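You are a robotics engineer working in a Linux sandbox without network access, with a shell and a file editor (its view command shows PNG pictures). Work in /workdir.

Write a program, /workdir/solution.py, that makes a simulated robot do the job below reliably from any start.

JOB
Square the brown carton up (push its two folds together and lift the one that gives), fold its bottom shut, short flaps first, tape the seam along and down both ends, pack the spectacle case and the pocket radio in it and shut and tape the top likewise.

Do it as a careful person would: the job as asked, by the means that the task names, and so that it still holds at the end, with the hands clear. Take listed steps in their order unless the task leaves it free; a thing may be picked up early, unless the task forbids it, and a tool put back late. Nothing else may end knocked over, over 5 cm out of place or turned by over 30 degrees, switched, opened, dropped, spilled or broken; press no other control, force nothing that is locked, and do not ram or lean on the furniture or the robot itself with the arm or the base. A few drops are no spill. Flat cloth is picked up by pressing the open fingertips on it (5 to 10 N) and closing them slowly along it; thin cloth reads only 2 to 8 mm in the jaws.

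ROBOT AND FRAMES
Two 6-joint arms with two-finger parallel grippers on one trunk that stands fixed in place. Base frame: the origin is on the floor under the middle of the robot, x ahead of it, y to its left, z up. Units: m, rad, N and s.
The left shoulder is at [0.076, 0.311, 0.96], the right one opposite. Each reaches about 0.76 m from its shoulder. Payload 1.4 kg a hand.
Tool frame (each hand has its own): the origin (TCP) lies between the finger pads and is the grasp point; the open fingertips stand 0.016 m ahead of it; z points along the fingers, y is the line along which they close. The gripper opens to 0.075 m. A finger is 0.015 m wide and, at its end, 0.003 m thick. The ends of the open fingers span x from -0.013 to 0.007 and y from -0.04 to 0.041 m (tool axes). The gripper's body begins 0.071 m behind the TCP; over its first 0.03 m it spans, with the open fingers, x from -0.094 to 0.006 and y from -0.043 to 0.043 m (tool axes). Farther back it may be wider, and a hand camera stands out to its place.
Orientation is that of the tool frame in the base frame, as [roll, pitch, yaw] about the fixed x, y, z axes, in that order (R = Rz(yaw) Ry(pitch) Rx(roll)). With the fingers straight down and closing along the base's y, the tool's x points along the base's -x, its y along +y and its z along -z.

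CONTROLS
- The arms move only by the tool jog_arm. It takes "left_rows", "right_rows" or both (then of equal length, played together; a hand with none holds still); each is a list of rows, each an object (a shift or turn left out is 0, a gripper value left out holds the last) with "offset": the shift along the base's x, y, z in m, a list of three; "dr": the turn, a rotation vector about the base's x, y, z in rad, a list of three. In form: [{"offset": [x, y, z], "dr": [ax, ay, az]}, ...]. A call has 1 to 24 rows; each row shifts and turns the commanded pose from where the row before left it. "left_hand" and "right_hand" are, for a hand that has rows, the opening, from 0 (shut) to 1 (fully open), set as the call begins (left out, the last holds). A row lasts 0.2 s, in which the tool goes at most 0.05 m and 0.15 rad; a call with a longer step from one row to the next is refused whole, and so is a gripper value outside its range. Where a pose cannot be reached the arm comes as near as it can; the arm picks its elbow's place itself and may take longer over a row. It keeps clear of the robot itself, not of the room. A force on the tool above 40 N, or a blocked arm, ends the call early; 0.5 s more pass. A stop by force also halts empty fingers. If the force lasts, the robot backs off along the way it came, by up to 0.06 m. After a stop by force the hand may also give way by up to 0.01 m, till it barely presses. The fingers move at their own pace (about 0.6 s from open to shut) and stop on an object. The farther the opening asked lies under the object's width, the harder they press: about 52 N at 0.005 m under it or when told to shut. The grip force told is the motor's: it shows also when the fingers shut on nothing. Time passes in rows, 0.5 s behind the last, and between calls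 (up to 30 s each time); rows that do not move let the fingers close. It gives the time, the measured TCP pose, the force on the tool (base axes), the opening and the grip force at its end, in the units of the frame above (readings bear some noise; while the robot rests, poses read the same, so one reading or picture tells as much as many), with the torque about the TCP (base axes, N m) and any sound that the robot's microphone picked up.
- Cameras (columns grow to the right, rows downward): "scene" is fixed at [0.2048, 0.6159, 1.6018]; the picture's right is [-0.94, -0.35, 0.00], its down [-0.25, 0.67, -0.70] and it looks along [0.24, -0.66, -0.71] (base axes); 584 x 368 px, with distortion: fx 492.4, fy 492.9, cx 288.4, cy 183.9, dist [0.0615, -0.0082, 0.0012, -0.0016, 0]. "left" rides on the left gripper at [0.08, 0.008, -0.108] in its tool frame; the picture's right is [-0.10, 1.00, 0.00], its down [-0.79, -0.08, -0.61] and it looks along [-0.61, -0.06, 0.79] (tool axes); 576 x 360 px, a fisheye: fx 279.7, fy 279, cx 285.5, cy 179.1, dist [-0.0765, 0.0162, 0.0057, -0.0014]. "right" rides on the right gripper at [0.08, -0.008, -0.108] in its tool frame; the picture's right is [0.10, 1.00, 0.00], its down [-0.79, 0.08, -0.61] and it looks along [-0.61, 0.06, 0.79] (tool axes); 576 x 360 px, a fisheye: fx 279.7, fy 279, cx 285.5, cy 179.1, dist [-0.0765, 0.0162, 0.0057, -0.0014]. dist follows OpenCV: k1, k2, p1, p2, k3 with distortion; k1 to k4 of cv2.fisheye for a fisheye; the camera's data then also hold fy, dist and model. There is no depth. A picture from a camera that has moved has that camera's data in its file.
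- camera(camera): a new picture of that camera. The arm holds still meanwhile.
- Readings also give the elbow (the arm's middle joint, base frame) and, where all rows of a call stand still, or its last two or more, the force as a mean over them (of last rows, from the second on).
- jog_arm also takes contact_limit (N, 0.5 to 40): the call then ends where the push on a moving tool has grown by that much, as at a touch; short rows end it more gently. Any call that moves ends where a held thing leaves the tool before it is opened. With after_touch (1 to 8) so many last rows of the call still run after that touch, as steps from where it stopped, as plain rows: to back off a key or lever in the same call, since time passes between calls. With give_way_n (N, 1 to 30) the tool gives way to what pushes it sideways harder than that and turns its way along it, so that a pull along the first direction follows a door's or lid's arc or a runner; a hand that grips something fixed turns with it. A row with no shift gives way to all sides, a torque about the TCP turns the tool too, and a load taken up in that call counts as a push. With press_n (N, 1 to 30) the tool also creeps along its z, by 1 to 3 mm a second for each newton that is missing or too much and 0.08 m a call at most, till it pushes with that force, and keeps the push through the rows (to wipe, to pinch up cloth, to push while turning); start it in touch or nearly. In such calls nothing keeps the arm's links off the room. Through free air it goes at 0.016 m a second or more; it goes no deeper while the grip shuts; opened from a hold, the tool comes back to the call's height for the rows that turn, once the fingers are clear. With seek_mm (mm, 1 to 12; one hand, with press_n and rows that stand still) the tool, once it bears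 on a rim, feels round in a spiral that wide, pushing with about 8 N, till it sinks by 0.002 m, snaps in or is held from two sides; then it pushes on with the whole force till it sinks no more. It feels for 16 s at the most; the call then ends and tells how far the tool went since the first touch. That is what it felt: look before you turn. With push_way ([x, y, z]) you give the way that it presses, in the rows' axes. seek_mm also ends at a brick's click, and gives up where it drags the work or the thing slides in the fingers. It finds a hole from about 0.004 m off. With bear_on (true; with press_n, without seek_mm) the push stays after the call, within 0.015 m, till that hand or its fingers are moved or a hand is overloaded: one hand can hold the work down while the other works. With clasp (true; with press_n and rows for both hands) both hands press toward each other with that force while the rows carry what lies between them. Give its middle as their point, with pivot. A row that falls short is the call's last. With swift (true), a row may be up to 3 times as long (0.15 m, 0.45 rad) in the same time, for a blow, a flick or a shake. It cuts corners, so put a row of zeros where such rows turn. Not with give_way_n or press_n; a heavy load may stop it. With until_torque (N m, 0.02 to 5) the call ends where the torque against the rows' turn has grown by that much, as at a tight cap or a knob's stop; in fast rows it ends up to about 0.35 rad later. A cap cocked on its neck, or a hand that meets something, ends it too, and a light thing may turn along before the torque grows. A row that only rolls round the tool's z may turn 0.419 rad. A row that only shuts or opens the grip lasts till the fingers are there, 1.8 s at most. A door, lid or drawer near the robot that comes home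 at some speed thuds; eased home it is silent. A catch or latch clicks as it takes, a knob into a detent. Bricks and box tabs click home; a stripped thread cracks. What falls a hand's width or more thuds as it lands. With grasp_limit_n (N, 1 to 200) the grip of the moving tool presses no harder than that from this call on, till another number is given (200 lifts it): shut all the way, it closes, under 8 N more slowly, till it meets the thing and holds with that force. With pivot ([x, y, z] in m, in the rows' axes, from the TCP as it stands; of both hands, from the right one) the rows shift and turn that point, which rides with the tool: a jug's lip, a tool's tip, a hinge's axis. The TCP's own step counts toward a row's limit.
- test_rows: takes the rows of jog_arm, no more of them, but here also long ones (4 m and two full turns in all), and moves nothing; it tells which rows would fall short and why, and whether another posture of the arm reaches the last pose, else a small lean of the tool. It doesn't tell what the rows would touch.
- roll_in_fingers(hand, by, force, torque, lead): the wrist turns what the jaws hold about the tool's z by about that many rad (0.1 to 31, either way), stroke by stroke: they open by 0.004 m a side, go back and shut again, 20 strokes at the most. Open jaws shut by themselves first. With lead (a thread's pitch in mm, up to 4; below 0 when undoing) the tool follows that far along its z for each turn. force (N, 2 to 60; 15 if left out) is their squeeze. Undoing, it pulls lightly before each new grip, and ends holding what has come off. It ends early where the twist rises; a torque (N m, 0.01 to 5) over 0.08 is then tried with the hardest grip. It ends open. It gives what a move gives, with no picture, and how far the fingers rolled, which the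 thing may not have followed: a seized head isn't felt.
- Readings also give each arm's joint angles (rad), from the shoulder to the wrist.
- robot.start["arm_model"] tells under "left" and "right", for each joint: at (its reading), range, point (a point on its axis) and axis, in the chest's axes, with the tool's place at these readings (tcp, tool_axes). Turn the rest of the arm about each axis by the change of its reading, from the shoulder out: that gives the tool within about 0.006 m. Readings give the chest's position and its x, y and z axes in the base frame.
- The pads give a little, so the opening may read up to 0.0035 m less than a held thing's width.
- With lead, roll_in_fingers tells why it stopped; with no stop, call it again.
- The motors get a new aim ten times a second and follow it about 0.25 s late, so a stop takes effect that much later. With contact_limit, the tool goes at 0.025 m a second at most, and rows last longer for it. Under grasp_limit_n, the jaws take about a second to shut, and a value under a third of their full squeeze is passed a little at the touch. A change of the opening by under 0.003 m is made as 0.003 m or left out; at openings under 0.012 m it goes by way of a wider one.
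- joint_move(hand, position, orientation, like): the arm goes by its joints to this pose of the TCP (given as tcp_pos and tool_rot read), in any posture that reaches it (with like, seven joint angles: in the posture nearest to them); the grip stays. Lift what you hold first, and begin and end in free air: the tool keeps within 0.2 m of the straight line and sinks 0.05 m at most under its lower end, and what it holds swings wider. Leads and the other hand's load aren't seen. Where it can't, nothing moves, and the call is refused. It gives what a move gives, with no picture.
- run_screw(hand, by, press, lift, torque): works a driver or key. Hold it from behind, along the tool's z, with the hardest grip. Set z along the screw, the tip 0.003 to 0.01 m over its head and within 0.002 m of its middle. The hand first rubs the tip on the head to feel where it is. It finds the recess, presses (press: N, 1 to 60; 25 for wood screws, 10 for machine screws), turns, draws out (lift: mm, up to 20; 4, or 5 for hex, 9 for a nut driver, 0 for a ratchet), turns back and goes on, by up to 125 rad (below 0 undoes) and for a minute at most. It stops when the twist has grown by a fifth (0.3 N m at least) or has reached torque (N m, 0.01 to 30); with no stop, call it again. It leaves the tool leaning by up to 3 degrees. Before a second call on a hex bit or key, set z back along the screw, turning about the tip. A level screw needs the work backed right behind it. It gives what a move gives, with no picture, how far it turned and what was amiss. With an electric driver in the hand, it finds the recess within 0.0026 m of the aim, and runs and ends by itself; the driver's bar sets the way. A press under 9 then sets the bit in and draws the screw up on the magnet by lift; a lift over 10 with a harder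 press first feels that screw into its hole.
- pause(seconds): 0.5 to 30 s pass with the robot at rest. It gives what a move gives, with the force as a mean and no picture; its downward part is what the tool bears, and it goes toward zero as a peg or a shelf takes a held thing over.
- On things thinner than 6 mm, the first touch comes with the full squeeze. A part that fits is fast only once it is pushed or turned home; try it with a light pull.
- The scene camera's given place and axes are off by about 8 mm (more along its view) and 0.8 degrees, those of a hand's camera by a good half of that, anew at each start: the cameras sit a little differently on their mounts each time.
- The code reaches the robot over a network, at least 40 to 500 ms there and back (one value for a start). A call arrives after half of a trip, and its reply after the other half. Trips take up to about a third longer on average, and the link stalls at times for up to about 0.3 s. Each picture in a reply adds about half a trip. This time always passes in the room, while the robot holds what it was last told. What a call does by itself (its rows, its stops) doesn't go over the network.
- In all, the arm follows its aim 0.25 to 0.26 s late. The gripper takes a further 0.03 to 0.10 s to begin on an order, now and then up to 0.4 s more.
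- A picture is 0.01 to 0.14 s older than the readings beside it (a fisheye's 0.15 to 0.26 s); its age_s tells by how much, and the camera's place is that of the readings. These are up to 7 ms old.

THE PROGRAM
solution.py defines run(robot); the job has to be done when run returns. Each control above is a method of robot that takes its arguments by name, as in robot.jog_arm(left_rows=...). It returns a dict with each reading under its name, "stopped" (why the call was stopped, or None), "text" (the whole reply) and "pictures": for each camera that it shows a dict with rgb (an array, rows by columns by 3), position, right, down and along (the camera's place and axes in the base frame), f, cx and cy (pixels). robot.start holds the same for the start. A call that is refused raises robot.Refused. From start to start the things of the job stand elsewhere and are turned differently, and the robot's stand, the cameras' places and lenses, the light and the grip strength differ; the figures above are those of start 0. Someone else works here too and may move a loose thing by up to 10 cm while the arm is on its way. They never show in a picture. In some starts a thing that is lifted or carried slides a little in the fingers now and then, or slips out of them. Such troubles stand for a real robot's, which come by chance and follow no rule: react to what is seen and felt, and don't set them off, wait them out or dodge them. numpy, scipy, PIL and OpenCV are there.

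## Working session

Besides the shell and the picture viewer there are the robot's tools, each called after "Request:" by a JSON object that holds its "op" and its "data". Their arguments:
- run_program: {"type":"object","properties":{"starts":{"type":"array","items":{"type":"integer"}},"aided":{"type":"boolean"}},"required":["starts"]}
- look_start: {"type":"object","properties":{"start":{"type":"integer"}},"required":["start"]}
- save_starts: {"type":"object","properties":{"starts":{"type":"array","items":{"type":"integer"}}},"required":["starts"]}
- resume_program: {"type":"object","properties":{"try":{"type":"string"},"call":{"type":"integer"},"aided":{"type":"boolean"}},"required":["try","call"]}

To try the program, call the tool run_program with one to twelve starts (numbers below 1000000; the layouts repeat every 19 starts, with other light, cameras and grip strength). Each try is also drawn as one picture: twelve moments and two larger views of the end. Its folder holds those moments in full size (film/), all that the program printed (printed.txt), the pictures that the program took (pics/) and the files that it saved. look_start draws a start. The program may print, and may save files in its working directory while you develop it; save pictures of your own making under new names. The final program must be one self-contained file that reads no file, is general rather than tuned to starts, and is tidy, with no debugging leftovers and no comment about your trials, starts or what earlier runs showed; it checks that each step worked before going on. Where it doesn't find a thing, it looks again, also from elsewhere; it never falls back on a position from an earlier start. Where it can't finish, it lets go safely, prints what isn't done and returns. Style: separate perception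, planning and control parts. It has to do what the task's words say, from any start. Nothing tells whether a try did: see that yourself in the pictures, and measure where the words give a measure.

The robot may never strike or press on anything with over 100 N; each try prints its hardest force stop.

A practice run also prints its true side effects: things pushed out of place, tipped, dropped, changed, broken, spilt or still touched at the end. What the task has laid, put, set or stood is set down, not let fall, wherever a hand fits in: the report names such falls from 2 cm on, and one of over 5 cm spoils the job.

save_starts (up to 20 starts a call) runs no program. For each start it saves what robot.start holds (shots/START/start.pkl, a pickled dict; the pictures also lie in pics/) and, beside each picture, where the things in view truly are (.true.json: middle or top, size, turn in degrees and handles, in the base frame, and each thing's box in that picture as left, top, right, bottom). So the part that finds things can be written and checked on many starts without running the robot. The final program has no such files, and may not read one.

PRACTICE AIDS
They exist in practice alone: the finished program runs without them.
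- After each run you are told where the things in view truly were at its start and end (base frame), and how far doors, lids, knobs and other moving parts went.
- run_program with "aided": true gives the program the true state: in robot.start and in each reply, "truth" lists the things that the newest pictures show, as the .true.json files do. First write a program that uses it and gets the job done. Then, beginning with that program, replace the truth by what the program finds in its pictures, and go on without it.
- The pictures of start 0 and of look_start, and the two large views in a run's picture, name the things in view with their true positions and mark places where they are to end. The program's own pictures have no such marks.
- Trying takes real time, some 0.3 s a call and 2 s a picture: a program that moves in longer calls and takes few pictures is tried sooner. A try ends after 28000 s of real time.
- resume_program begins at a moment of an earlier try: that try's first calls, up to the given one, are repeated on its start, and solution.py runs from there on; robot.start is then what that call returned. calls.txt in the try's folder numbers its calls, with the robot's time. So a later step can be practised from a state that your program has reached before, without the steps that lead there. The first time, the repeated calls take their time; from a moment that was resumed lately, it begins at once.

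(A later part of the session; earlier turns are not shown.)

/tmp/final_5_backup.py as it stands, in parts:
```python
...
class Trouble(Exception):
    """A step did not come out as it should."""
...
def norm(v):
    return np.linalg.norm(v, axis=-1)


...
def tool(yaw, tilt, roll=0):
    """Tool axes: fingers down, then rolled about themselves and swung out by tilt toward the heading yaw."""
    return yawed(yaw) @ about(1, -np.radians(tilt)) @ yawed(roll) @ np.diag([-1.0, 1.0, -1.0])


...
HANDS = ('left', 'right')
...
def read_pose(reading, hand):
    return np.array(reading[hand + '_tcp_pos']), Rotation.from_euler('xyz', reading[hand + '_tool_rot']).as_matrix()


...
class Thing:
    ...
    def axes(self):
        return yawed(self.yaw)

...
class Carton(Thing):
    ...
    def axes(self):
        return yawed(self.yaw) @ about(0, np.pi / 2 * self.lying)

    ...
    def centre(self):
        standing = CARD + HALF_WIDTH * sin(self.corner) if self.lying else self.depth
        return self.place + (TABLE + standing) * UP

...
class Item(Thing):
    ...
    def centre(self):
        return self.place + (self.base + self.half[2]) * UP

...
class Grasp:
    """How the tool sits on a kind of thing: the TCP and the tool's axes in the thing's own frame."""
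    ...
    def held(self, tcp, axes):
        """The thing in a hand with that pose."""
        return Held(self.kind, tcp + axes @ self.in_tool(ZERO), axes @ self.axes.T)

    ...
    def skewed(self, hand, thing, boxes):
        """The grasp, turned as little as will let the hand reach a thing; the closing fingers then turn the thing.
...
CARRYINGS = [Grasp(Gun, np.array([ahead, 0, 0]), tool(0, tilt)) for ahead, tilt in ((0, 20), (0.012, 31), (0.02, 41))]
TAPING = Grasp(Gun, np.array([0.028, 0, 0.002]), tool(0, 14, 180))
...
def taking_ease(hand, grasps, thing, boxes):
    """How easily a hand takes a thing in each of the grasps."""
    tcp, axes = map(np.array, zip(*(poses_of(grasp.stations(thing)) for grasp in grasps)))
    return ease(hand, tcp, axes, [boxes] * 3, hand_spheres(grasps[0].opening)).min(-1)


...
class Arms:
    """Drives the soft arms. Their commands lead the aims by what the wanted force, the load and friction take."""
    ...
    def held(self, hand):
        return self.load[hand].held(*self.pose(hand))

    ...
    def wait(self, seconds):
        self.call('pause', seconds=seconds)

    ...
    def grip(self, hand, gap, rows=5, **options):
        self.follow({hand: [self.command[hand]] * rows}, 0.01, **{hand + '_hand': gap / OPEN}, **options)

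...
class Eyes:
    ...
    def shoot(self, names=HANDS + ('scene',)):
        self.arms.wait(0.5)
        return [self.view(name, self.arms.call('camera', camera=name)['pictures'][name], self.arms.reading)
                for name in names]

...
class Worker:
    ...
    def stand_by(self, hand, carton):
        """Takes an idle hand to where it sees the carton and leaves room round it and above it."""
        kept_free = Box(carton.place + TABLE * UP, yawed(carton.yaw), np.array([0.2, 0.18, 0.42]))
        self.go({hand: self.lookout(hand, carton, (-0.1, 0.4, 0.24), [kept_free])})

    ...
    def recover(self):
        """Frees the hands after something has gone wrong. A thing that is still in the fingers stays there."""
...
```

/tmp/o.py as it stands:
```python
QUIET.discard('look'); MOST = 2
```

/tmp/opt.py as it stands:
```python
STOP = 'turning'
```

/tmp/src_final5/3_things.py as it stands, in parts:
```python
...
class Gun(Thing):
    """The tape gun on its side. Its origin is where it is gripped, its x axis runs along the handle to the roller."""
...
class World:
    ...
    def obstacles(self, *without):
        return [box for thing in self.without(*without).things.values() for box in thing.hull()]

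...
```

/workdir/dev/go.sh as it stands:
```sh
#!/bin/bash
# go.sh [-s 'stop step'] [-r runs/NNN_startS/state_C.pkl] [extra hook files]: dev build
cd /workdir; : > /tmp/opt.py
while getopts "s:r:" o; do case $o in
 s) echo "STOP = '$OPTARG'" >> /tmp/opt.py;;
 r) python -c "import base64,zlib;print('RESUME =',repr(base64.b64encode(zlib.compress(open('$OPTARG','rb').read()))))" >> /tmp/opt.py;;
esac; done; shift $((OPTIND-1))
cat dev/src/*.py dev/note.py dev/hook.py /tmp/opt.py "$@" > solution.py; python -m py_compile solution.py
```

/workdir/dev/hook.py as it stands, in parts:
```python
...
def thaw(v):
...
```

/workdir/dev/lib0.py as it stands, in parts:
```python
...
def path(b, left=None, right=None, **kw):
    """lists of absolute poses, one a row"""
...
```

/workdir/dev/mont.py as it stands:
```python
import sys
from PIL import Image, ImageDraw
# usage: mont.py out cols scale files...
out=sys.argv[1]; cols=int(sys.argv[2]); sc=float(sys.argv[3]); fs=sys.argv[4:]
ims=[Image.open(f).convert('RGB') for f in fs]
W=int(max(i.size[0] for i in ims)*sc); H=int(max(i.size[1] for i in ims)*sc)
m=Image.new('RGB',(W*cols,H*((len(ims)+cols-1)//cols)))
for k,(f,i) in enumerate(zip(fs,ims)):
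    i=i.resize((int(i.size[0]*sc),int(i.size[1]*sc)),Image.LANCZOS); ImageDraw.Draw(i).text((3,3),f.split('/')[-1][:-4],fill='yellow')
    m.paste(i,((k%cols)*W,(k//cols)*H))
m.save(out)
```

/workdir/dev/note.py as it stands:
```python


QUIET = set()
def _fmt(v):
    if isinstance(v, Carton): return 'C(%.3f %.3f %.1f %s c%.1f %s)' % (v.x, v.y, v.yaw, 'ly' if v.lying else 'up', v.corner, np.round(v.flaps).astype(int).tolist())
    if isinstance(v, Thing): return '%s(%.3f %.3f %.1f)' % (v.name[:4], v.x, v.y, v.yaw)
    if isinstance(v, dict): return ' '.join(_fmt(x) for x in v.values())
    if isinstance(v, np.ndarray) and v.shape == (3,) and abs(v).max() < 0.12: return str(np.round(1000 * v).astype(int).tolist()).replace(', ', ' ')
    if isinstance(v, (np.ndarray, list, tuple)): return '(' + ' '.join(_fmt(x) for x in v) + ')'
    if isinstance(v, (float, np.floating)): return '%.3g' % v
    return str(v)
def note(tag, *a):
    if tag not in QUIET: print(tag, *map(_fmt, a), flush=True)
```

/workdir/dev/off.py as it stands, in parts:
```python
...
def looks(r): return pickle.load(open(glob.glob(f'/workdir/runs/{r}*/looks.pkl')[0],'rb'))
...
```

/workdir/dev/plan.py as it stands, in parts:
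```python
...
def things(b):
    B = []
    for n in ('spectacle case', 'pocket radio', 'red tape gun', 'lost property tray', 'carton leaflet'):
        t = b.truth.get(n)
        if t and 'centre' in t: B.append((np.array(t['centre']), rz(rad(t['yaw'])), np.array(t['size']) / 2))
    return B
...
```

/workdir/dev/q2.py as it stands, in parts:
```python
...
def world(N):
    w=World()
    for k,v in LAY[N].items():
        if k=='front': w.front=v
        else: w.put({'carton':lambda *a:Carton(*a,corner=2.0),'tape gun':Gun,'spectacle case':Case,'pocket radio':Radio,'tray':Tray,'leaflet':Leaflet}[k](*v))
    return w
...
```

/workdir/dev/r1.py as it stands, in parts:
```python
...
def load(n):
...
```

```bash
cd /workdir; cat > dev/multi.py <<'E'
# multi.py state files... : prints a hook that picks the saved state that fits the resumed moment
import sys, base64, zlib
print('RESUMES =', [base64.b64encode(zlib.compress(open(f, 'rb').read())) for f in sys.argv[1:]])
print('''
_run2 = run
def run(robot):
    global RESUME
    def off(b):
        c = pickle.loads(zlib.decompress(base64.b64decode(b)))['arms']['command']
        return sum(norm(c[h][0] - robot.start[h + '_tcp_pos']) + norm(c[h][1] - read_pose(robot.start, h)[1]).sum() * 0.1 for h in HANDS)
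    RESUME = min(RESUMES, key=off); _run2(robot)
''')
E
cat > dev/h_gdrop.py <<'E'
# test aid: lets the gun go part way to the sighting pose
import random
_send = Arms.send; GDROP = [1]; END_AFTER = False; SHARE = None
def send_(self, aims, *a, **k):
    names = [sys._getframe(i).f_code.co_name for i in (1, 2, 3)]
    if GDROP[0] and self.load['right'] and names == ['travel', 'go', 'sight_gun'] and 'right' in aims:
        GDROP[0] -= 1; share = SHARE or random.SystemRandom().uniform(0.4, 1.15); path = aims['right']
        _send(self, {'right': path[:max(1, round(share * len(path)))]}, *a, **k); h = self.held('right')
        print('DROP share %.2f of %d at' % (share, len(path)), h.centre.round(2), 'x', h.axes[:, 0].round(2), 'z', h.axes[:, 2].round(2))
        self.grip('right', 0.05); self.wait(1)
        if END_AFTER:
            JOB[0].recover(); JOB[0].stand_by('right', JOB[0].world.carton); JOB[0].eyes.shoot(); print(TRUTH.get('red tape gun')); raise KeyboardInterrupt
        raise Trouble('test drop')
    return _send(self, aims, *a, **k)
Arms.send = send_
MOST = 6
E
python dev/multi.py runs/140_start1065/state_258.pkl runs/128_start1034/state_236.pkl runs/131_start1040/state_242.pkl runs/131_start1044/state_230.pkl runs/123_start1012/state_231.pkl runs/115_start1010/state_621.pkl > /tmp/multi.py; echo 'END_AFTER = True' > /tmp/o.py; dev/go.sh /tmp/multi.py dev/h_gdrop.py /tmp/o.py
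```

```text
(no output)
```

Request:
{"op": "resume_program", "data": {"try": "128_start1034", "call": 236, "aided": true}}

```text
start 1034: the program ran to its end; ended at 401 s after 23 calls; force stops 0; side effects: none; picture: runs/141_start1034/film.png
truly, at the start (base frame, m): brown carton middle [0.479, 0.015, 0.737], turned -93.0 degrees; spectacle case middle [0.58, 0.296, 0.757], turned -105.0 degrees; brown carton inside top [0.44, 0.017, 0.813], turned -93.0 degrees; pocket radio middle [0.556, 0.218, 0.77], turned -19.0 degrees; red tape gun middle [0.519, -0.489, 0.764], turned -15.0 degrees; brown carton right bottom flap middle [0.391, -0.166, 0.739], turned to -0.0 degrees (shut 90.0, open 0.0); brown carton back bottom flap middle [0.389, -0.131, 0.746], turned to 0.0 degrees (shut 90.0, open 0.0); brown carton right wall middle [0.471, -0.17, 0.739], turned to 2.0 degrees (shut 90.0, open 0.0); brown carton back wall middle [0.473, -0.135, 0.746], turned to 178.0 degrees (shut 90.0, open 0.0); brown carton back top flap middle [0.556, -0.138, 0.746], turned to 0.0 degrees (shut 90.0, open 0.0)
truly, at the end (base frame, m): brown carton middle [0.423, -0.171, 0.856], turned -30.0 degrees; spectacle case middle [0.58, 0.296, 0.757], turned -105.0 degrees; brown carton inside top [0.461, -0.104, 0.896], turned -30.0 degrees; pocket radio middle [0.556, 0.218, 0.77], turned -19.0 degrees; brown carton back bottom flap middle [0.49, -0.067, 0.926], turned to 51.7 degrees (shut 90.0, open 0.0); brown carton front bottom flap middle [0.438, -0.145, 0.926], turned to 52.1 degrees (shut 90.0, open 0.0); brown carton left bottom flap middle [0.399, -0.07, 0.894], turned to 96.9 degrees (shut 90.0, open 0.0); brown carton right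 bottom flap middle [0.529, -0.141, 0.895], turned to 94.4 degrees (shut 90.0, open 0.0); brown carton back wall middle [0.505, -0.041, 0.856], turned to 92.6 degrees (shut 90.0, open 0.0); brown carton left wall middle [0.367, -0.05, 0.856], turned to 87.4 degrees (shut 90.0, open 0.0); brown carton right wall middle [0.561, -0.161, 0.856], turned to 87.4 degrees (shut 90.0, open 0.0); brown carton back top flap middle [0.505, -0.041, 0.773], turned to 0.7 degrees (shut 90.0, open 0.0); brown carton left top flap middle [0.367, -0.05, 0.777], turned to 0.0 degrees (shut 90.0, open 0.0); brown carton front top flap middle [0.423, -0.17, 0.773], turned to 0.8 degrees (shut 90.0, open 0.0); brown carton right top flap middle [0.561, -0.161, 0.777], turned to -0.0 degrees (shut 90.0, open 0.0); red tape gun middle [0.627, -0.403, 0.762], turned 138.0 degrees
truly, parts that move: brown carton right bottom flap turns from 90 (shut) to 0 (open) degrees: -0 at the start, -0 to 155.9 on the way, 94.4 at the end; brown carton back bottom flap turns from 90 (shut) to 0 (open) degrees: 0 at the start, -8.1 to 90 on the way, 51.7 at the end; brown carton right wall turns from 90 (shut) to 0 (open) degrees: 2 at the start, 2 to 135 on the way, 87.4 at the end; brown carton back wall turns from 90 (shut) to 0 (open) degrees: 178 at the start, 45 to 178 on the way, 92.6 at the end; brown carton back top flap turns from 90 (shut) to 0 (open) degrees: 0 at the start, -0.9 to 0.8 on the way, 0.7 at the end; brown carton left bottom flap turns from 90 (shut) to 0 (open) degrees: 0 at the start, 0 to 160.2 on the way, 96.9 at the end; brown carton front bottom flap turns from 90 (shut) to 0 (open) degrees: 0 at the start, -2.5 to 90.5 on the way, 52.1 at the end; brown carton left wall turns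 from 90 (shut) to 0 (open) degrees: 2 at the start, 2 to 135 on the way, 87.4 at the end
#236 taping the b DROP share 0.92 of 34 at [ 0.63 -0.23  1.18] x [ 0.02 -0.01 -1.  ] z [-0.61 -0.79 -0.  ]
  #250 heard thud
{'name': 'red tape gun', 'centre': [0.628, -0.403, 0.762], 'size': [0.307, 0.125, 0.058], 'yaw': 138.0, 'tilt': 176, 'foot_top_z': [0.723, 0.802], 'handles': [[0.685, -0.478, 0.756]]}
end #259 t=400 cpu=3
```

Request:
{"op": "resume_program", "data": {"try": "131_start1040", "call": 242, "aided": true}}

```text
start 1040: the program ran to its end; ended at 458 s after 23 calls; force stops 0; side effects: found tray was pushed out of place; picture: runs/142_start1040/film.png
truly, at the start (base frame, m): brown carton middle [0.472, -0.085, 0.737], turned -77.0 degrees; spectacle case middle [0.486, 0.201, 0.757], turned -89.0 degrees; brown carton inside top [0.433, -0.094, 0.813], turned -77.0 degrees; pocket radio middle [0.484, 0.119, 0.77], turned -3.0 degrees; brown carton left bottom flap middle [0.386, -0.069, 0.743], turned to 0.0 degrees (shut 90.0, open 0.0); brown carton front bottom flap middle [0.39, -0.104, 0.737], turned to 0.0 degrees (shut 90.0, open 0.0); brown carton back bottom flap middle [0.423, -0.25, 0.746], turned to 0.0 degrees (shut 90.0, open 0.0); brown carton left wall middle [0.464, -0.051, 0.743], turned to 2.0 degrees (shut 90.0, open 0.0); brown carton back wall middle [0.505, -0.232, 0.746], turned to 178.0 degrees (shut 90.0, open 0.0); brown carton left top flap middle [0.542, -0.034, 0.743], turned to 0.0 degrees (shut 90.0, open 0.0); brown carton front top flap middle [0.554, -0.067, 0.737], turned to 0.0 degrees (shut 90.0, open 0.0); brown carton back top flap middle [0.587, -0.213, 0.746], turned to 0.0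 degrees (shut 90.0, open 0.0); lost property tray middle [0.485, 0.161, 0.742], turned -91.0 degrees
truly, at the end (base frame, m): brown carton middle [0.394, -0.165, 0.856], turned -33.0 degrees; spectacle case middle [0.478, 0.268, 0.757], turned -87.0 degrees; brown carton inside top [0.436, -0.101, 0.896], turned -33.0 degrees; pocket radio middle [0.48, 0.186, 0.77], turned -1.0 degrees; brown carton back bottom flap middle [0.467, -0.065, 0.926], turned to 51.0 degrees (shut 90.0, open 0.0); brown carton front bottom flap middle [0.411, -0.14, 0.926], turned to 51.8 degrees (shut 90.0, open 0.0); brown carton right bottom flap middle [0.502, -0.142, 0.895], turned to 94.4 degrees (shut 90.0, open 0.0); brown carton left bottom flap middle [0.376, -0.064, 0.894], turned to 96.0 degrees (shut 90.0, open 0.0); brown carton back wall middle [0.484, -0.04, 0.856], turned to 92.6 degrees (shut 90.0, open 0.0); brown carton right wall middle [0.533, -0.164, 0.856], turned to 87.4 degrees (shut 90.0, open 0.0); brown carton left wall middle [0.345, -0.042, 0.856], turned to 87.4 degrees (shut 90.0, open 0.0); brown carton right top flap middle [0.532, -0.164, 0.777], turned to -0.1 degrees (shut 90.0, open 0.0); brown carton left top flap middle [0.346, -0.042, 0.777], turned to 1.2 degrees (shut 90.0, open 0.0); brown carton front top flap middle [0.394, -0.165, 0.773], turned to 0.8 degrees (shut 90.0, open 0.0); lost property tray middle [0.481, 0.229, 0.742], turned -89.0 degrees; red tape gun middle [0.728, -0.297, 0.764], turned 97.0 degrees
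truly, parts that move: brown carton left bottom flap turns from 90 (shut) to 0 (open) degrees: 0 at the start, 0 to 159.6 on the way, 96 at the end; brown carton front bottom flap turns from 90 (shut) to 0 (open) degrees: 0 at the start, -1.9 to 89.8 on the way, 51.8 at the end; brown carton back bottom flap turns from 90 (shut) to 0 (open) degrees: 0 at the start, -9.4 to 88.5 on the way, 51 at the end; brown carton left wall turns from 90 (shut) to 0 (open) degrees: 2 at the start, 2 to 135 on the way, 87.4 at the end; brown carton back wall turns from 90 (shut) to 0 (open) degrees: 178 at the start, 45 to 178 on the way, 92.6 at the end; brown carton left top flap turns from 90 (shut) to 0 (open) degrees: 0 at the start, 0 to 3.1 on the way, 1.2 at the end; brown carton front top flap turns from 90 (shut) to 0 (open) degrees: 0 at the start, -1.5 to 4.7 on the way, 0.8 at the end; brown carton back top flap turns from 90 (shut) to 0 (open) degrees: 0 at the start, -0.8 to 2.2 on the way, 0.2 at the end
#242 taping the b DROP share 0.92 of 41 at [ 0.64 -0.25  1.18] x [ 0.01 -0.01 -1.  ] z [-0.64 -0.77  0.  ]
  #256 heard thud
{'name': 'red tape gun', 'centre': [0.728, -0.297, 0.764], 'size': [0.307, 0.125, 0.058], 'yaw': 97.0, 'tilt': 0, 'foot_top_z': [0.735, 0.793], 'handles': [[0.756, -0.388, 0.764]]}
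end #265 t=456 cpu=5
```

Request:
{"op": "resume_program", "data": {"try": "131_start1044", "call": 230, "aided": true}}

```text
start 1044: the program ran to its end; ended at 473 s after 24 calls; force stops 0; side effects: none; picture: runs/143_start1044/film.png
truly, at the start (base frame, m): brown carton middle [0.462, -0.156, 0.737], turned -77.0 degrees; spectacle case middle [0.451, 0.243, 0.757], turned -69.0 degrees; brown carton inside top [0.424, -0.165, 0.813], turned -77.0 degrees; pocket radio middle [0.477, 0.166, 0.77], turned 17.0 degrees; brown carton front bottom flap middle [0.381, -0.175, 0.737], turned to 0.0 degrees (shut 90.0, open 0.0); brown carton left bottom flap middle [0.377, -0.14, 0.743], turned to 0.0 degrees (shut 90.0, open 0.0); brown carton back bottom flap middle [0.413, -0.321, 0.746], turned to 0.0 degrees (shut 90.0, open 0.0); brown carton left wall middle [0.455, -0.122, 0.743], turned to 2.0 degrees (shut 90.0, open 0.0); brown carton back wall middle [0.495, -0.303, 0.746], turned to 178.0 degrees (shut 90.0, open 0.0); brown carton left top flap middle [0.533, -0.105, 0.743], turned to 0.0 degrees (shut 90.0, open 0.0); brown carton front top flap middle [0.544, -0.138, 0.737], turned to 0.0 degrees (shut 90.0, open 0.0); brown carton back top flap middle [0.577, -0.284, 0.746], turned to 0.0 degrees (shut 90.0, open 0.0); lost property tray middle [0.464, 0.205, 0.742], turned -71.0 degrees
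truly, at the end (base frame, m): brown carton middle [0.431, -0.163, 0.856], turned -30.0 degrees; spectacle case middle [0.451, 0.243, 0.757], turned -69.0 degrees; brown carton inside top [0.469, -0.097, 0.896], turned -30.0 degrees; pocket radio middle [0.477, 0.166, 0.77], turned 17.0 degrees; brown carton back bottom flap middle [0.498, -0.059, 0.926], turned to 50.7 degrees (shut 90.0, open 0.0); brown carton front bottom flap middle [0.446, -0.137, 0.925], turned to 52.6 degrees (shut 90.0, open 0.0); brown carton left bottom flap middle [0.407, -0.063, 0.896], turned to 94.0 degrees (shut 90.0, open 0.0); brown carton right bottom flap middle [0.537, -0.134, 0.892], turned to 99.3 degrees (shut 90.0, open 0.0); brown carton back wall middle [0.513, -0.033, 0.856], turned to 92.6 degrees (shut 90.0, open 0.0); brown carton left wall middle [0.375, -0.042, 0.856], turned to 87.4 degrees (shut 90.0, open 0.0); brown carton right wall middle [0.569, -0.154, 0.856], turned to 87.4 degrees (shut 90.0, open 0.0); brown carton left top flap middle [0.376, -0.043, 0.777], turned to 1.2 degrees (shut 90.0, open 0.0); brown carton front top flap middle [0.431, -0.163, 0.773], turned to 0.9 degrees (shut 90.0, open 0.0); brown carton right top flap middle [0.569, -0.154, 0.777], turned to -0.0 degrees (shut 90.0, open 0.0); red tape gun middle [0.629, -0.457, 0.762], turned 144.0 degrees; lost property tray middle [0.464, 0.205, 0.742], turned -71.0 degrees
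truly, parts that move: brown carton front bottom flap turns from 90 (shut) to 0 (open) degrees: 0 at the start, -1.6 to 90.4 on the way, 52.6 at the end; brown carton left bottom flap turns from 90 (shut) to 0 (open) degrees: 0 at the start, 0 to 156.3 on the way, 94 at the end; brown carton back bottom flap turns from 90 (shut) to 0 (open) degrees: 0 at the start, -9.3 to 88.8 on the way, 50.7 at the end; brown carton left wall turns from 90 (shut) to 0 (open) degrees: 2 at the start, 2 to 135 on the way, 87.4 at the end; brown carton back wall turns from 90 (shut) to 0 (open) degrees: 178 at the start, 45 to 178 on the way, 92.6 at the end; brown carton left top flap turns from 90 (shut) to 0 (open) degrees: 0 at the start, 0 to 3.2 on the way, 1.2 at the end; brown carton front top flap turns from 90 (shut) to 0 (open) degrees: 0 at the start, -1 to 4.7 on the way, 0.9 at the end; brown carton back top flap turns from 90 (shut) to 0 (open) degrees: 0 at the start, -0.8 to 1.8 on the way, 0.4 at the end
#230 taping the b DROP share 0.82 of 40 at [ 0.64 -0.32  1.17] x [-0.17  0.19 -0.97] z [-0.82 -0.57  0.03]
  #245 heard thud
{'name': 'red tape gun', 'centre': [0.629, -0.457, 0.762], 'size': [0.307, 0.125, 0.058], 'yaw': 144.0, 'tilt': 175, 'foot_top_z': [0.72, 0.805], 'handles': [[0.694, -0.526, 0.756]]}
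end #254 t=472 cpu=4
```

Request:
{"op": "resume_program", "data": {"try": "123_start1012", "call": 231, "aided": true}}

```text
start 1012: the program ran to its end; ended at 398 s after 23 calls; force stops 0; side effects: none; picture: runs/144_start1012/film.png
truly, at the start (base frame, m): brown carton middle [0.502, 0.021, 0.737], turned -77.0 degrees; spectacle case middle [0.554, 0.228, 0.757], turned 80.0 degrees; brown carton inside top [0.464, 0.012, 0.813], turned -77.0 degrees; pocket radio middle [0.571, 0.308, 0.77], turned 166.0 degrees; brown carton front bottom flap middle [0.42, 0.002, 0.737], turned to 0.0 degrees (shut 90.0, open 0.0); brown carton left bottom flap middle [0.416, 0.037, 0.743], turned to 0.0 degrees (shut 90.0, open 0.0); brown carton back bottom flap middle [0.454, -0.144, 0.746], turned to 0.0 degrees (shut 90.0, open 0.0); brown carton right bottom flap middle [0.466, -0.178, 0.739], turned to -0.0 degrees (shut 90.0, open 0.0); brown carton left wall middle [0.494, 0.055, 0.743], turned to 2.0 degrees (shut 90.0, open 0.0); brown carton back wall middle [0.536, -0.126, 0.746], turned to 178.0 degrees (shut 90.0, open 0.0); brown carton right wall middle [0.544, -0.16, 0.739], turned to 2.0 degrees (shut 90.0, open 0.0); brown carton left top flap middle [0.572, 0.073, 0.743], turned to 0.0 degrees (shut 90.0, open 0.0); brown carton front top flap middle [0.584, 0.039, 0.737], turned to 0.0 degrees (shut 90.0, open 0.0); brown carton back top flap middle [0.617, -0.107, 0.746], turned to 0.0 degrees (shut 90.0, open 0.0)
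truly, at the end (base frame, m): brown carton middle [0.431, -0.163, 0.856], turned -35.0 degrees; spectacle case middle [0.554, 0.228, 0.757], turned 80.0 degrees; brown carton inside top [0.475, -0.1, 0.896], turned -35.0 degrees; pocket radio middle [0.571, 0.308, 0.77], turned 166.0 degrees; brown carton back bottom flap middle [0.508, -0.064, 0.927], turned to 50.1 degrees (shut 90.0, open 0.0); brown carton front bottom flap middle [0.448, -0.138, 0.926], turned to 50.5 degrees (shut 90.0, open 0.0); brown carton left bottom flap middle [0.416, -0.061, 0.894], turned to 96.2 degrees (shut 90.0, open 0.0); brown carton right bottom flap middle [0.539, -0.142, 0.894], turned to 96.7 degrees (shut 90.0, open 0.0); brown carton back wall middle [0.524, -0.04, 0.856], turned to 92.6 degrees (shut 90.0, open 0.0); brown carton left wall middle [0.386, -0.037, 0.856], turned to 87.4 degrees (shut 90.0, open 0.0); brown carton right wall middle [0.57, -0.165, 0.856], turned to 87.4 degrees (shut 90.0, open 0.0); brown carton left top flap middle [0.386, -0.037, 0.777], turned to 0.0 degrees (shut 90.0, open 0.0); brown carton front top flap middle [0.432, -0.162, 0.773], turned to 0.7 degrees (shut 90.0, open 0.0); brown carton right top flap middle [0.57, -0.165, 0.777], turned to -0.0 degrees (shut 90.0, open 0.0); lost property tray middle [0.562, 0.267, 0.742], turned 78.0 degrees
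truly, parts that move: brown carton front bottom flap turns from 90 (shut) to 0 (open) degrees: 0 at the start, -1.7 to 88.8 on the way, 50.5 at the end; brown carton left bottom flap turns from 90 (shut) to 0 (open) degrees: 0 at the start, 0 to 159.2 on the way, 96.2 at the end; brown carton back bottom flap turns from 90 (shut) to 0 (open) degrees: 0 at the start, -8.4 to 89.8 on the way, 50.1 at the end; brown carton right bottom flap turns from 90 (shut) to 0 (open) degrees: -0 at the start, -0 to 159.8 on the way, 96.7 at the end; brown carton left wall turns from 90 (shut) to 0 (open) degrees: 2 at the start, 2 to 135 on the way, 87.4 at the end; brown carton back wall turns from 90 (shut) to 0 (open) degrees: 178 at the start, 45 to 178 on the way, 92.6 at the end; brown carton right wall turns from 90 (shut) to 0 (open) degrees: 2 at the start, 2 to 135 on the way, 87.4 at the end; brown carton left top flap turns from 90 (shut) to 0 (open) degrees: 0 at the start, 0 to 0 on the way, 0 at the end
#231 taping the b DROP share 0.81 of 38 at [ 0.65 -0.33  1.14] x [-0.2   0.21 -0.96] z [-0.83 -0.56  0.05]
  #245 heard thud
None
end #254 t=398 cpu=5
```

Request:
{"op": "resume_program", "data": {"try": "115_start1010", "call": 621, "aided": true}}

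```text
start 1010: the program ran to its end; ended at 1145 s after 22 calls; force stops 0; side effects: found tray was pushed out of place; picture: runs/145_start1010/film.png
truly, at the start (base frame, m): brown carton middle [0.481, -0.267, 0.737], turned -79.0 degrees; spectacle case middle [0.421, 0.017, 0.757], turned -173.0 degrees; brown carton inside top [0.442, -0.275, 0.813], turned -79.0 degrees; pocket radio middle [0.339, 0.009, 0.77], turned -87.0 degrees; brown carton left bottom flap middle [0.395, -0.248, 0.743], turned to 0.0 degrees (shut 90.0, open 0.0); brown carton front bottom flap middle [0.399, -0.284, 0.737], turned to 0.0 degrees (shut 90.0, open 0.0); brown carton left wall middle [0.474, -0.233, 0.743], turned to 2.0 degrees (shut 90.0, open 0.0); brown carton back bottom flap middle [0.428, -0.43, 0.746], turned to 0.0 degrees (shut 90.0, open 0.0); brown carton back wall middle [0.51, -0.414, 0.746], turned to 178.0 degrees (shut 90.0, open 0.0); brown carton left top flap middle [0.552, -0.217, 0.743], turned to 0.0 degrees (shut 90.0, open 0.0); brown carton front top flap middle [0.563, -0.25, 0.737], turned to 0.0 degrees (shut 90.0, open 0.0); lost property tray middle [0.381, 0.013, 0.742], turned -175.0 degrees; brown carton back top flap middle [0.593, -0.397, 0.746], turned to 0.0 degrees (shut 90.0, open 0.0); carton leaflet middle [0.714, -0.231, 0.868], turned -84.0 degrees
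truly, at the end (base frame, m): brown carton middle [0.52, -0.043, 0.782], turned -50.0 degrees; spectacle case middle [0.503, -0.102, 0.76], turned -138.0 degrees; pocket radio middle [0.451, -0.129, 0.772], turned -37.0 degrees; brown carton front top flap middle [0.499, -0.061, 0.854], turned to 47.0 degrees (shut 90.0, open 0.0); brown carton back top flap middle [0.425, -0.122, 0.852], turned to 51.3 degrees (shut 90.0, open 0.0); brown carton left top flap middle [0.413, -0.036, 0.818], turned to 98.8 degrees (shut 90.0, open 0.0); brown carton right top flap middle [0.509, -0.148, 0.826], turned to 87.0 degrees (shut 90.0, open 0.0); brown carton left wall middle [0.389, -0.007, 0.782], turned to 90.3 degrees (shut 90.0, open 0.0); brown carton back wall middle [0.403, -0.142, 0.782], turned to 89.7 degrees (shut 90.0, open 0.0); brown carton right wall middle [0.534, -0.178, 0.782], turned to 90.3 degrees (shut 90.0, open 0.0); brown carton back bottom flap middle [0.432, -0.117, 0.737], turned to 90.0 degrees (shut 90.0, open 0.0); brown carton right bottom flap middle [0.509, -0.148, 0.74], turned to 89.7 degrees (shut 90.0, open 0.0); red tape gun middle [0.615, -0.319, 0.815], turned 145.0 degrees; carton leaflet middle [0.719, -0.229, 0.868], turned -83.0 degrees; lost property tray middle [0.369, 0.177, 0.742], turned -167.0 degrees
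truly, parts that move: brown carton left bottom flap turns from 90 (shut) to 0 (open) degrees: 0 at the start, 0 to 160.7 on the way, 89.7 at the end; brown carton front bottom flap turns from 90 (shut) to 0 (open) degrees: 0 at the start, -1.2 to 90.5 on the way, 90 at the end; brown carton left wall turns from 90 (shut) to 0 (open) degrees: 2 at the start, 2 to 135 on the way, 90.3 at the end; brown carton back bottom flap turns from 90 (shut) to 0 (open) degrees: 0 at the start, -9.7 to 90.3 on the way, 90 at the end; brown carton back wall turns from 90 (shut) to 0 (open) degrees: 178 at the start, 45 to 178 on the way, 89.7 at the end; brown carton left top flap turns from 90 (shut) to 0 (open) degrees: 0 at the start, 0 to 163.1 on the way, 98.8 at the end; brown carton front top flap turns from 90 (shut) to 0 (open) degrees: 0 at the start, -8.7 to 83.9 on the way, 47 at the end; brown carton back top flap turns from 90 (shut) to 0 (open) degrees: 0 at the start, -1.1 to 88.7 on the way, 51.3 at the end
#621 taping the t DROP share 0.63 of 36 at [ 0.64 -0.39  1.03] x [-0.33  0.38 -0.86] z [-0.94 -0.24  0.26]
{'name': 'red tape gun', 'centre': [0.615, -0.319, 0.815], 'size': [0.307, 0.125, 0.058], 'yaw': 145.0, 'tilt': 90, 'foot_top_z': [0.685, 0.945], 'handles': [[0.674, -0.361, 0.876]]}
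end #643 t=1143 cpu=5
```

```bash
cd /workdir; F=""; for r in 141 143 144 145; do F="$F $(ls runs/${r}_*/pics/*.png | sort -V | tail -3)"; done; python dev/mont.py /tmp/m.png 3 0.9 $F
```

```text
(no output)
```

View /tmp/m.png

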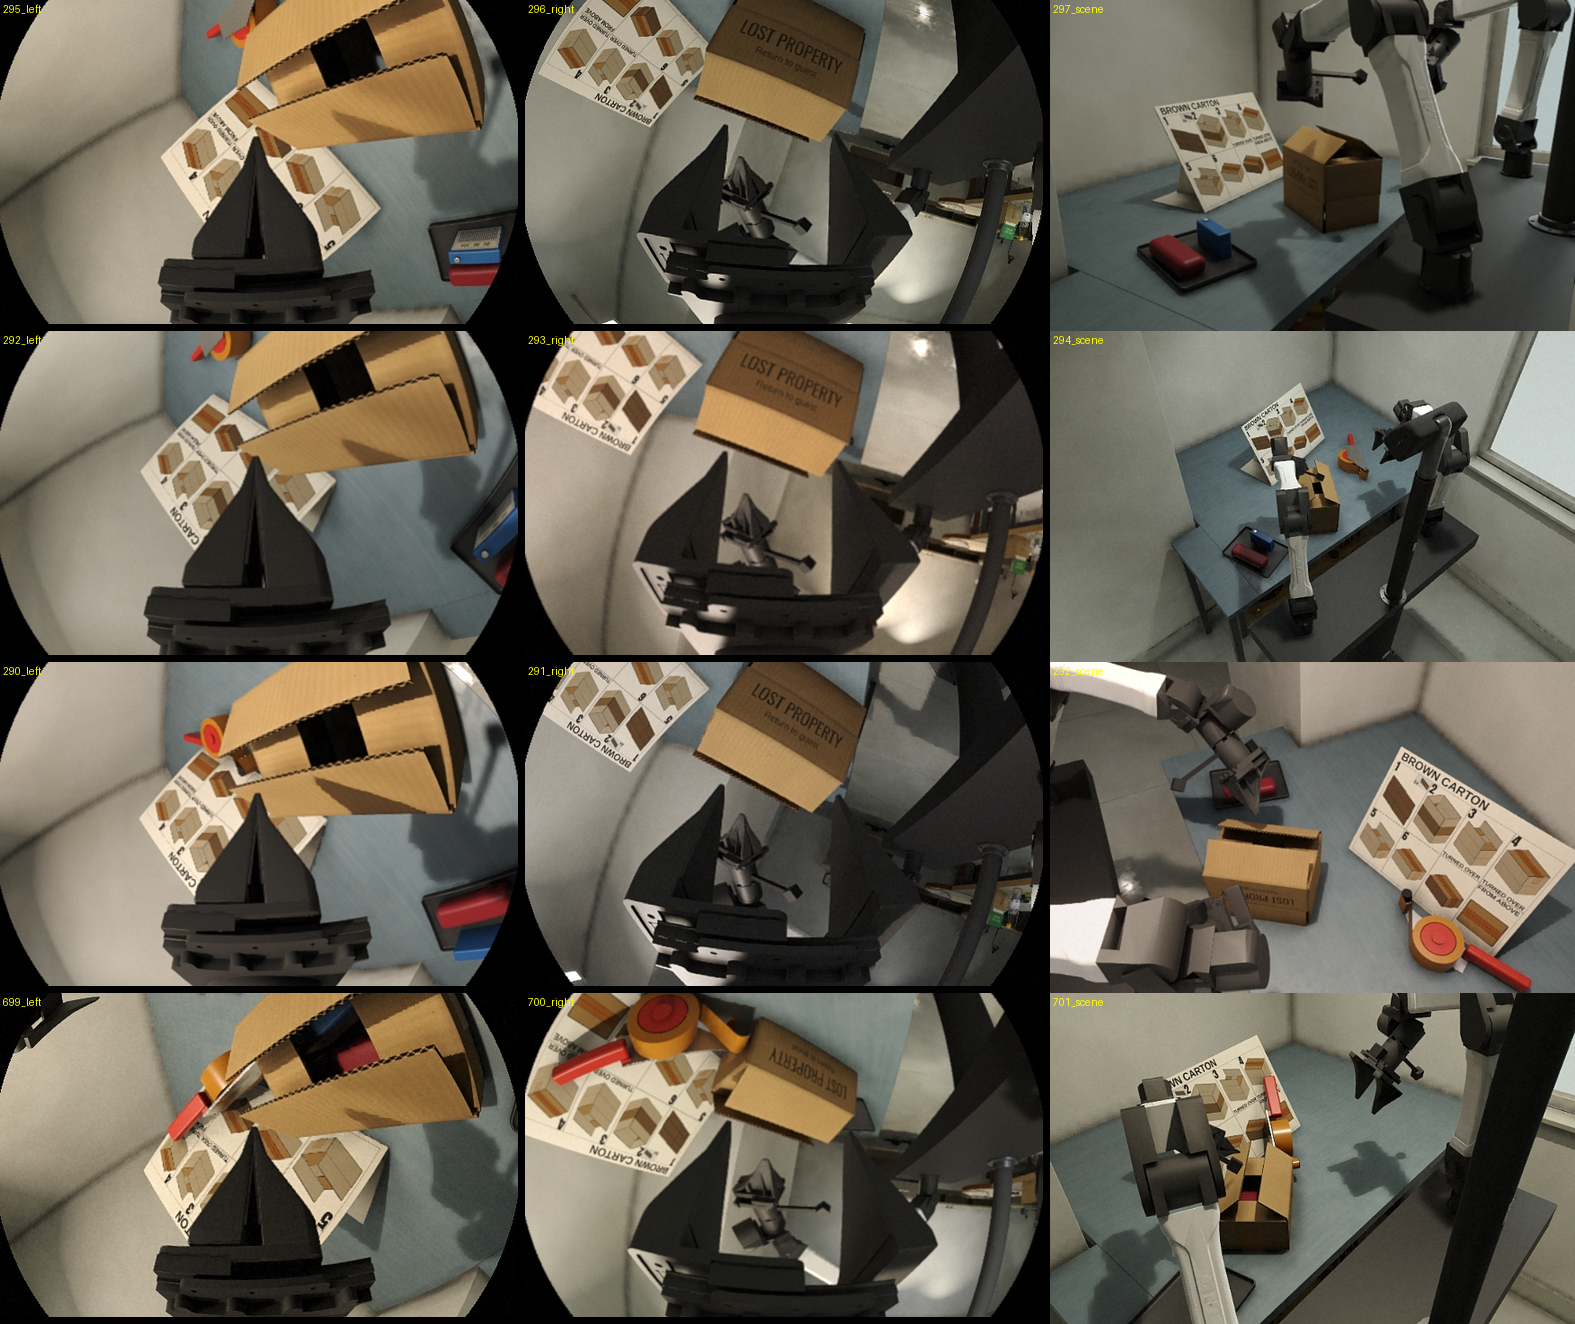

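```bash
cd /workdir; sed -n '/^class Leaflet/,/^class /p' dev/src/3_things.py; sed -n '/^def likeness/,/^def search/p' dev/src/4_perception.py; grep -n "def worth" -B8 -A6 dev/src/4_perception.py; grep -n "^@dataclass" -A1 dev/src/3_things.py | grep class; cat dev/ed.py
cat > /tmp/t2.py <<'E'
exec(open('/workdir/dev/off.py').read())
def note(*a): pass
out = []
for f in sorted(glob.glob('/workdir/runs/1[0-3]*/looks.pkl')):
    for l in pickle.load(open(f, 'rb')):
        if l['name'] == 'tape gun' and l['by'][:3] == ['approach', 'take', 'seal']:
            W = thaw(l['world']); g = W.things['tape gun']
            out.append((round(float(TAPING.skewed('right', g, W.obstacles(Gun.name))[1]), 2), f.split('/')[3], round(g.x, 2), round(g.y, 2), round(g.yaw)))
out.sort(); print(len(out), out[:12], out[len(out) // 2])
E
python /tmp/t2.py
```

```text
class Leaflet(Thing):
    """The folded sheet that stands behind the work like a tent; its origin is the middle of its front foot."""
    name = 'leaflet'

    def parts(self):
        face = Box(np.array([0, 0.052, TABLE + 0.131]), about(0, np.radians(-20)), np.array([0.21, 0.004, 0.141]))
        return placed([face, span((-0.21, 0.09, TABLE), (0.21, 0.193, TABLE + 0.265))], self.place, yawed(self.yaw))

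    def probes(self):
        def on_face(xs, rises):
            return np.array([(x, 0.364 * rise, TABLE + rise) for x in xs for rise in rises])

        margin = [on_face(np.linspace(-0.2, 0.2, 11), [0.008]), on_face((-0.202, 0.202), np.linspace(0.03, 0.24, 6))]
        columns = np.add.outer((-0.145, -0.045, 0.055, 0.155), (-0.01, 0.01)).ravel()
        drawings = on_face(columns, (0.055, 0.07, 0.16, 0.175))
        beside = [lattice(np.linspace(-0.2, 0.2, 11), [-0.015], TABLE), lattice((-0.23, 0.23), (0, 0.04, 0.08), TABLE)]
        return [(np.vstack(margin), 'paper'), (drawings, 'brown'), (np.vstack(beside), 'worktop')]


class Gun(Thing):
def likeness(views, probes, poses, screens=()):
    """For rows of x, y and yaw: how well the probes show their colours, from -0.5 to 1, summed over the views.

    A view does not count against a place that the screens hide from it.
    """
    total = 0
    for points, colour in probes:
        world = points @ np.swapaxes(yawed(poses[:, 2]), 1, 2) + (poses * [1, 1, 0])[:, None]
        for view in views:
            pixels = view.project(world)
            shown = (1.5 * view.shade(colour, pixels) - 0.5 * view.shade('clear', pixels)).sum(-1)
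            total = total + np.where(view.hits(world.mean(1), screens, 1), np.maximum(shown, 0), shown)
    return total / sum(len(points) for points, _ in probes)


def search(views, thing, spread, screens=()):
249-        seen, taped = seen | open_view, taped | open_view & (warmth[:, 2:].min(1) - warmth[:, :2].mean(1) > 0.2)
250-    return seen, taped
251-
252-
253-class Sighting(namedtuple('Sighting', 'thing agreement doubt lesson')):
254-    """A fitted thing, the share of its outline that the pictures bear out, and how uncertain its place is."""
255-
256-    @property
257:    def worth(self):
258-        return self.agreement * (self.doubt < (0.013 if self.agreement > 0.75 else 0.009))
259-
260-
261-class Calibration:
262-    """What the pictures have told of the errors of the readings.
263-
12:@dataclass(frozen=True)
13-class Thing:
73:@dataclass(frozen=True)
74-class Carton(Thing):
167:@dataclass(frozen=True)
168-class Item(Thing):
import re,glob
def F(k): return glob.glob('/workdir/dev/src/%d_*.py'%k)[0]
def sub(k,a,b,n=1):
    f=F(k); s=open(f).read(); assert a in s,(f,a); open(f,'w').write(s.replace(a,b,n))
def put(k,head,text):
    """replace the def/class starting with head (incl. indentation) by text"""
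    f=F(k); L=open(f).read().split('\n'); i=[n for n,l in enumerate(L) if l.startswith(head)]; assert len(i)==1,(head,i); i=i[0]
    ind=len(head)-len(head.lstrip()); j=i+1
    while j<len(L) and (not L[j].strip() or len(L[j])-len(L[j].lstrip())>ind): j+=1
    while not L[j-1].strip(): j-=1
    new=text.strip('\n').split('\n') if text.strip() else []
    if not new:
        while j<len(L) and not L[j].strip(): j+=1
    open(f,'w').write('\n'.join(L[:i]+new+L[j:]))
def before(k,head,text):
    f=F(k); s=open(f).read(); assert s.count('\n'+head)==1,(head,s.count('\n'+head))
    open(f,'w').write(s.replace('\n'+head,'\n'+text.strip('\n')+('\n\n' if head.startswith(' ') else '\n\n\n')+head))
77 [(0.45, '109_start72', np.float64(0.4), np.float64(-0.61), 19), (0.46, '109_start72', np.float64(0.4), np.float64(-0.61), 19), (0.54, '109_start72', np.float64(0.41), np.float64(-0.62), 24), (0.55, '100_start44', np.float64(0.4), np.float64(-0.65), 30), (0.55, '100_start44', np.float64(0.4), np.float64(-0.65), 30), (0.55, '100_start49', np.float64(0.5), np.float64(-0.51), 49), (0.55, '100_start49', np.float64(0.5), np.float64(-0.5), 49), (0.55, '100_start50', np.float64(0.41), np.float64(-0.64), 32), (0.55, '100_start50', np.float64(0.41), np.float64(-0.64), 32), (0.55, '100_start51', np.float64(0.39), np.float64(-0.64), 31), (0.55, '100_start51', np.float64(0.4), np.float64(-0.64), 31), (0.55, '100_start52', np.float64(0.41), np.float64(-0.65), 32)] (0.55, '104_start61', np.float64(0.46), np.float64(-0.59), 40)
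```

```bash
cd /workdir; cat > /tmp/t3.py <<'E'
exec(open('/workdir/dev/off.py').read())
def note(*a): pass
out = []
for f in sorted(glob.glob('/workdir/runs/1[0-3]*/looks.pkl')):
    for l in pickle.load(open(f, 'rb')):
        if l['name'] == 'tape gun' and l['by'][:3] == ['approach', 'take', 'move_gun']:
            W = thaw(l['world']); g = W.things['tape gun']
            out.append((round(float(max(c.skewed('right', g, W.obstacles(Gun.name))[1] for c in CARRYINGS)), 2), f.split('/')[3][4:], round(float(g.x), 2), round(float(g.y), 2), round(g.yaw)))
out.sort(); print(len(out), out[:14], out[len(out) // 2]); print(min(o[4] for o in out), max(o[4] for o in out))
boxes = []
G = CARRYINGS + [Grasp(Gun, np.array([0.0, 0, 0]), tool(0, t, r)) for r in (0, 180) for t in (-15, 0, 15)]
for x, y in ((0.42, -0.5), (0.5, -0.5), (0.56, -0.5), (0.62, -0.5)):
    print(x, y, ' '.join('%d:%d/%.1f' % (yaw, e.argmax(), e.max()) for yaw in range(-105, 255, 20) for e in [taking_ease('right', G, Gun(x, y, yaw), boxes)]))
for k, g in enumerate(G):
    print(k, ' '.join('%.1f' % min(taking_ease('right', [g], Gun(x, y, yaw), boxes)[0], taking_ease('right', [TAPING], Gun(x, y, yaw), boxes)[0]) for x, y in ((0.42, -0.58), (0.47, -0.52)) for yaw in (30, 50, 70)))
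E
python /tmp/t3.py
```

```text
65 [(0.28, 'start58', 0.52, -0.68, 31), (0.38, 'start39', 0.51, -0.67, 26), (0.46, 'start61', 0.49, -0.63, 41), (0.55, 'start1007', 0.41, -0.61, -4), (0.55, 'start1007', 0.41, -0.61, -3), (0.55, 'start1010', 0.37, -0.67, 28), (0.55, 'start1010', 0.41, -0.68, -7), (0.55, 'start1012', 0.48, -0.54, 5), (0.55, 'start1034', 0.45, -0.49, -14), (0.55, 'start1034', 0.48, -0.49, -31), (0.55, 'start1040', 0.45, -0.68, 7), (0.55, 'start1044', 0.44, -0.64, 24), (0.55, 'start39', 0.45, -0.61, 35), (0.55, 'start40', 0.46, -0.59, 42)] (0.55, 'start55', 0.44, -0.58, 10)
-31 49
0.42 -0.5 -105:0/1.2 -85:0/1.2 -65:0/1.2 -45:0/1.2 -25:0/1.2 -5:0/1.2 15:0/1.2 35:0/1.2 55:0/1.2 75:3/1.2 95:6/1.2 115:6/1.2 135:6/1.2 155:6/1.2 175:6/1.2 195:6/1.2 215:6/1.2 235:3/1.2
0.5 -0.5 -105:8/1.0 -85:0/1.2 -65:0/1.2 -45:0/1.2 -25:0/1.2 -5:0/1.2 15:0/1.2 35:0/1.2 55:1/1.1 75:3/1.0 95:6/1.2 115:6/1.2 135:6/1.2 155:6/1.2 175:6/1.2 195:6/1.2 215:6/1.2 235:3/1.1
0.56 -0.5 -105:8/-0.4 -85:2/1.0 -65:1/1.2 -45:1/1.2 -25:1/1.2 -5:1/1.2 15:1/1.2 35:2/1.2 55:2/0.1 75:3/-0.4 95:3/0.5 115:6/0.1 135:6/0.2 155:6/0.2 175:6/0.2 195:6/0.1 215:3/0.1 235:3/-0.2
0.62 -0.5 -105:0/-2.1 -85:2/-0.7 -65:2/0.3 -45:2/0.9 -25:2/1.2 -5:2/1.1 15:2/0.7 35:2/-0.2 55:2/-1.3 75:4/-2.1 95:3/-0.8 115:3/-0.6 135:6/-1.4 155:6/-1.4 175:6/-1.4 195:3/-1.1 215:3/-0.3 235:3/-1.4
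0 0.6 1.0 0.2 0.1 1.1 0.6
1 0.6 0.9 -0.2 0.1 1.1 0.2
2 0.6 0.6 -1.1 0.1 1.1 -0.3
3 -0.1 0.9 0.5 -0.6 0.3 0.7
4 0.6 1.1 0.5 0.1 0.9 0.7
5 0.6 1.1 0.3 0.1 1.1 0.7
6 0.1 1.0 0.5 -0.4 0.6 0.7
7 0.6 1.1 0.5 0.1 1.1 0.7
8 0.6 1.0 0.2 0.1 1.1 0.5
```

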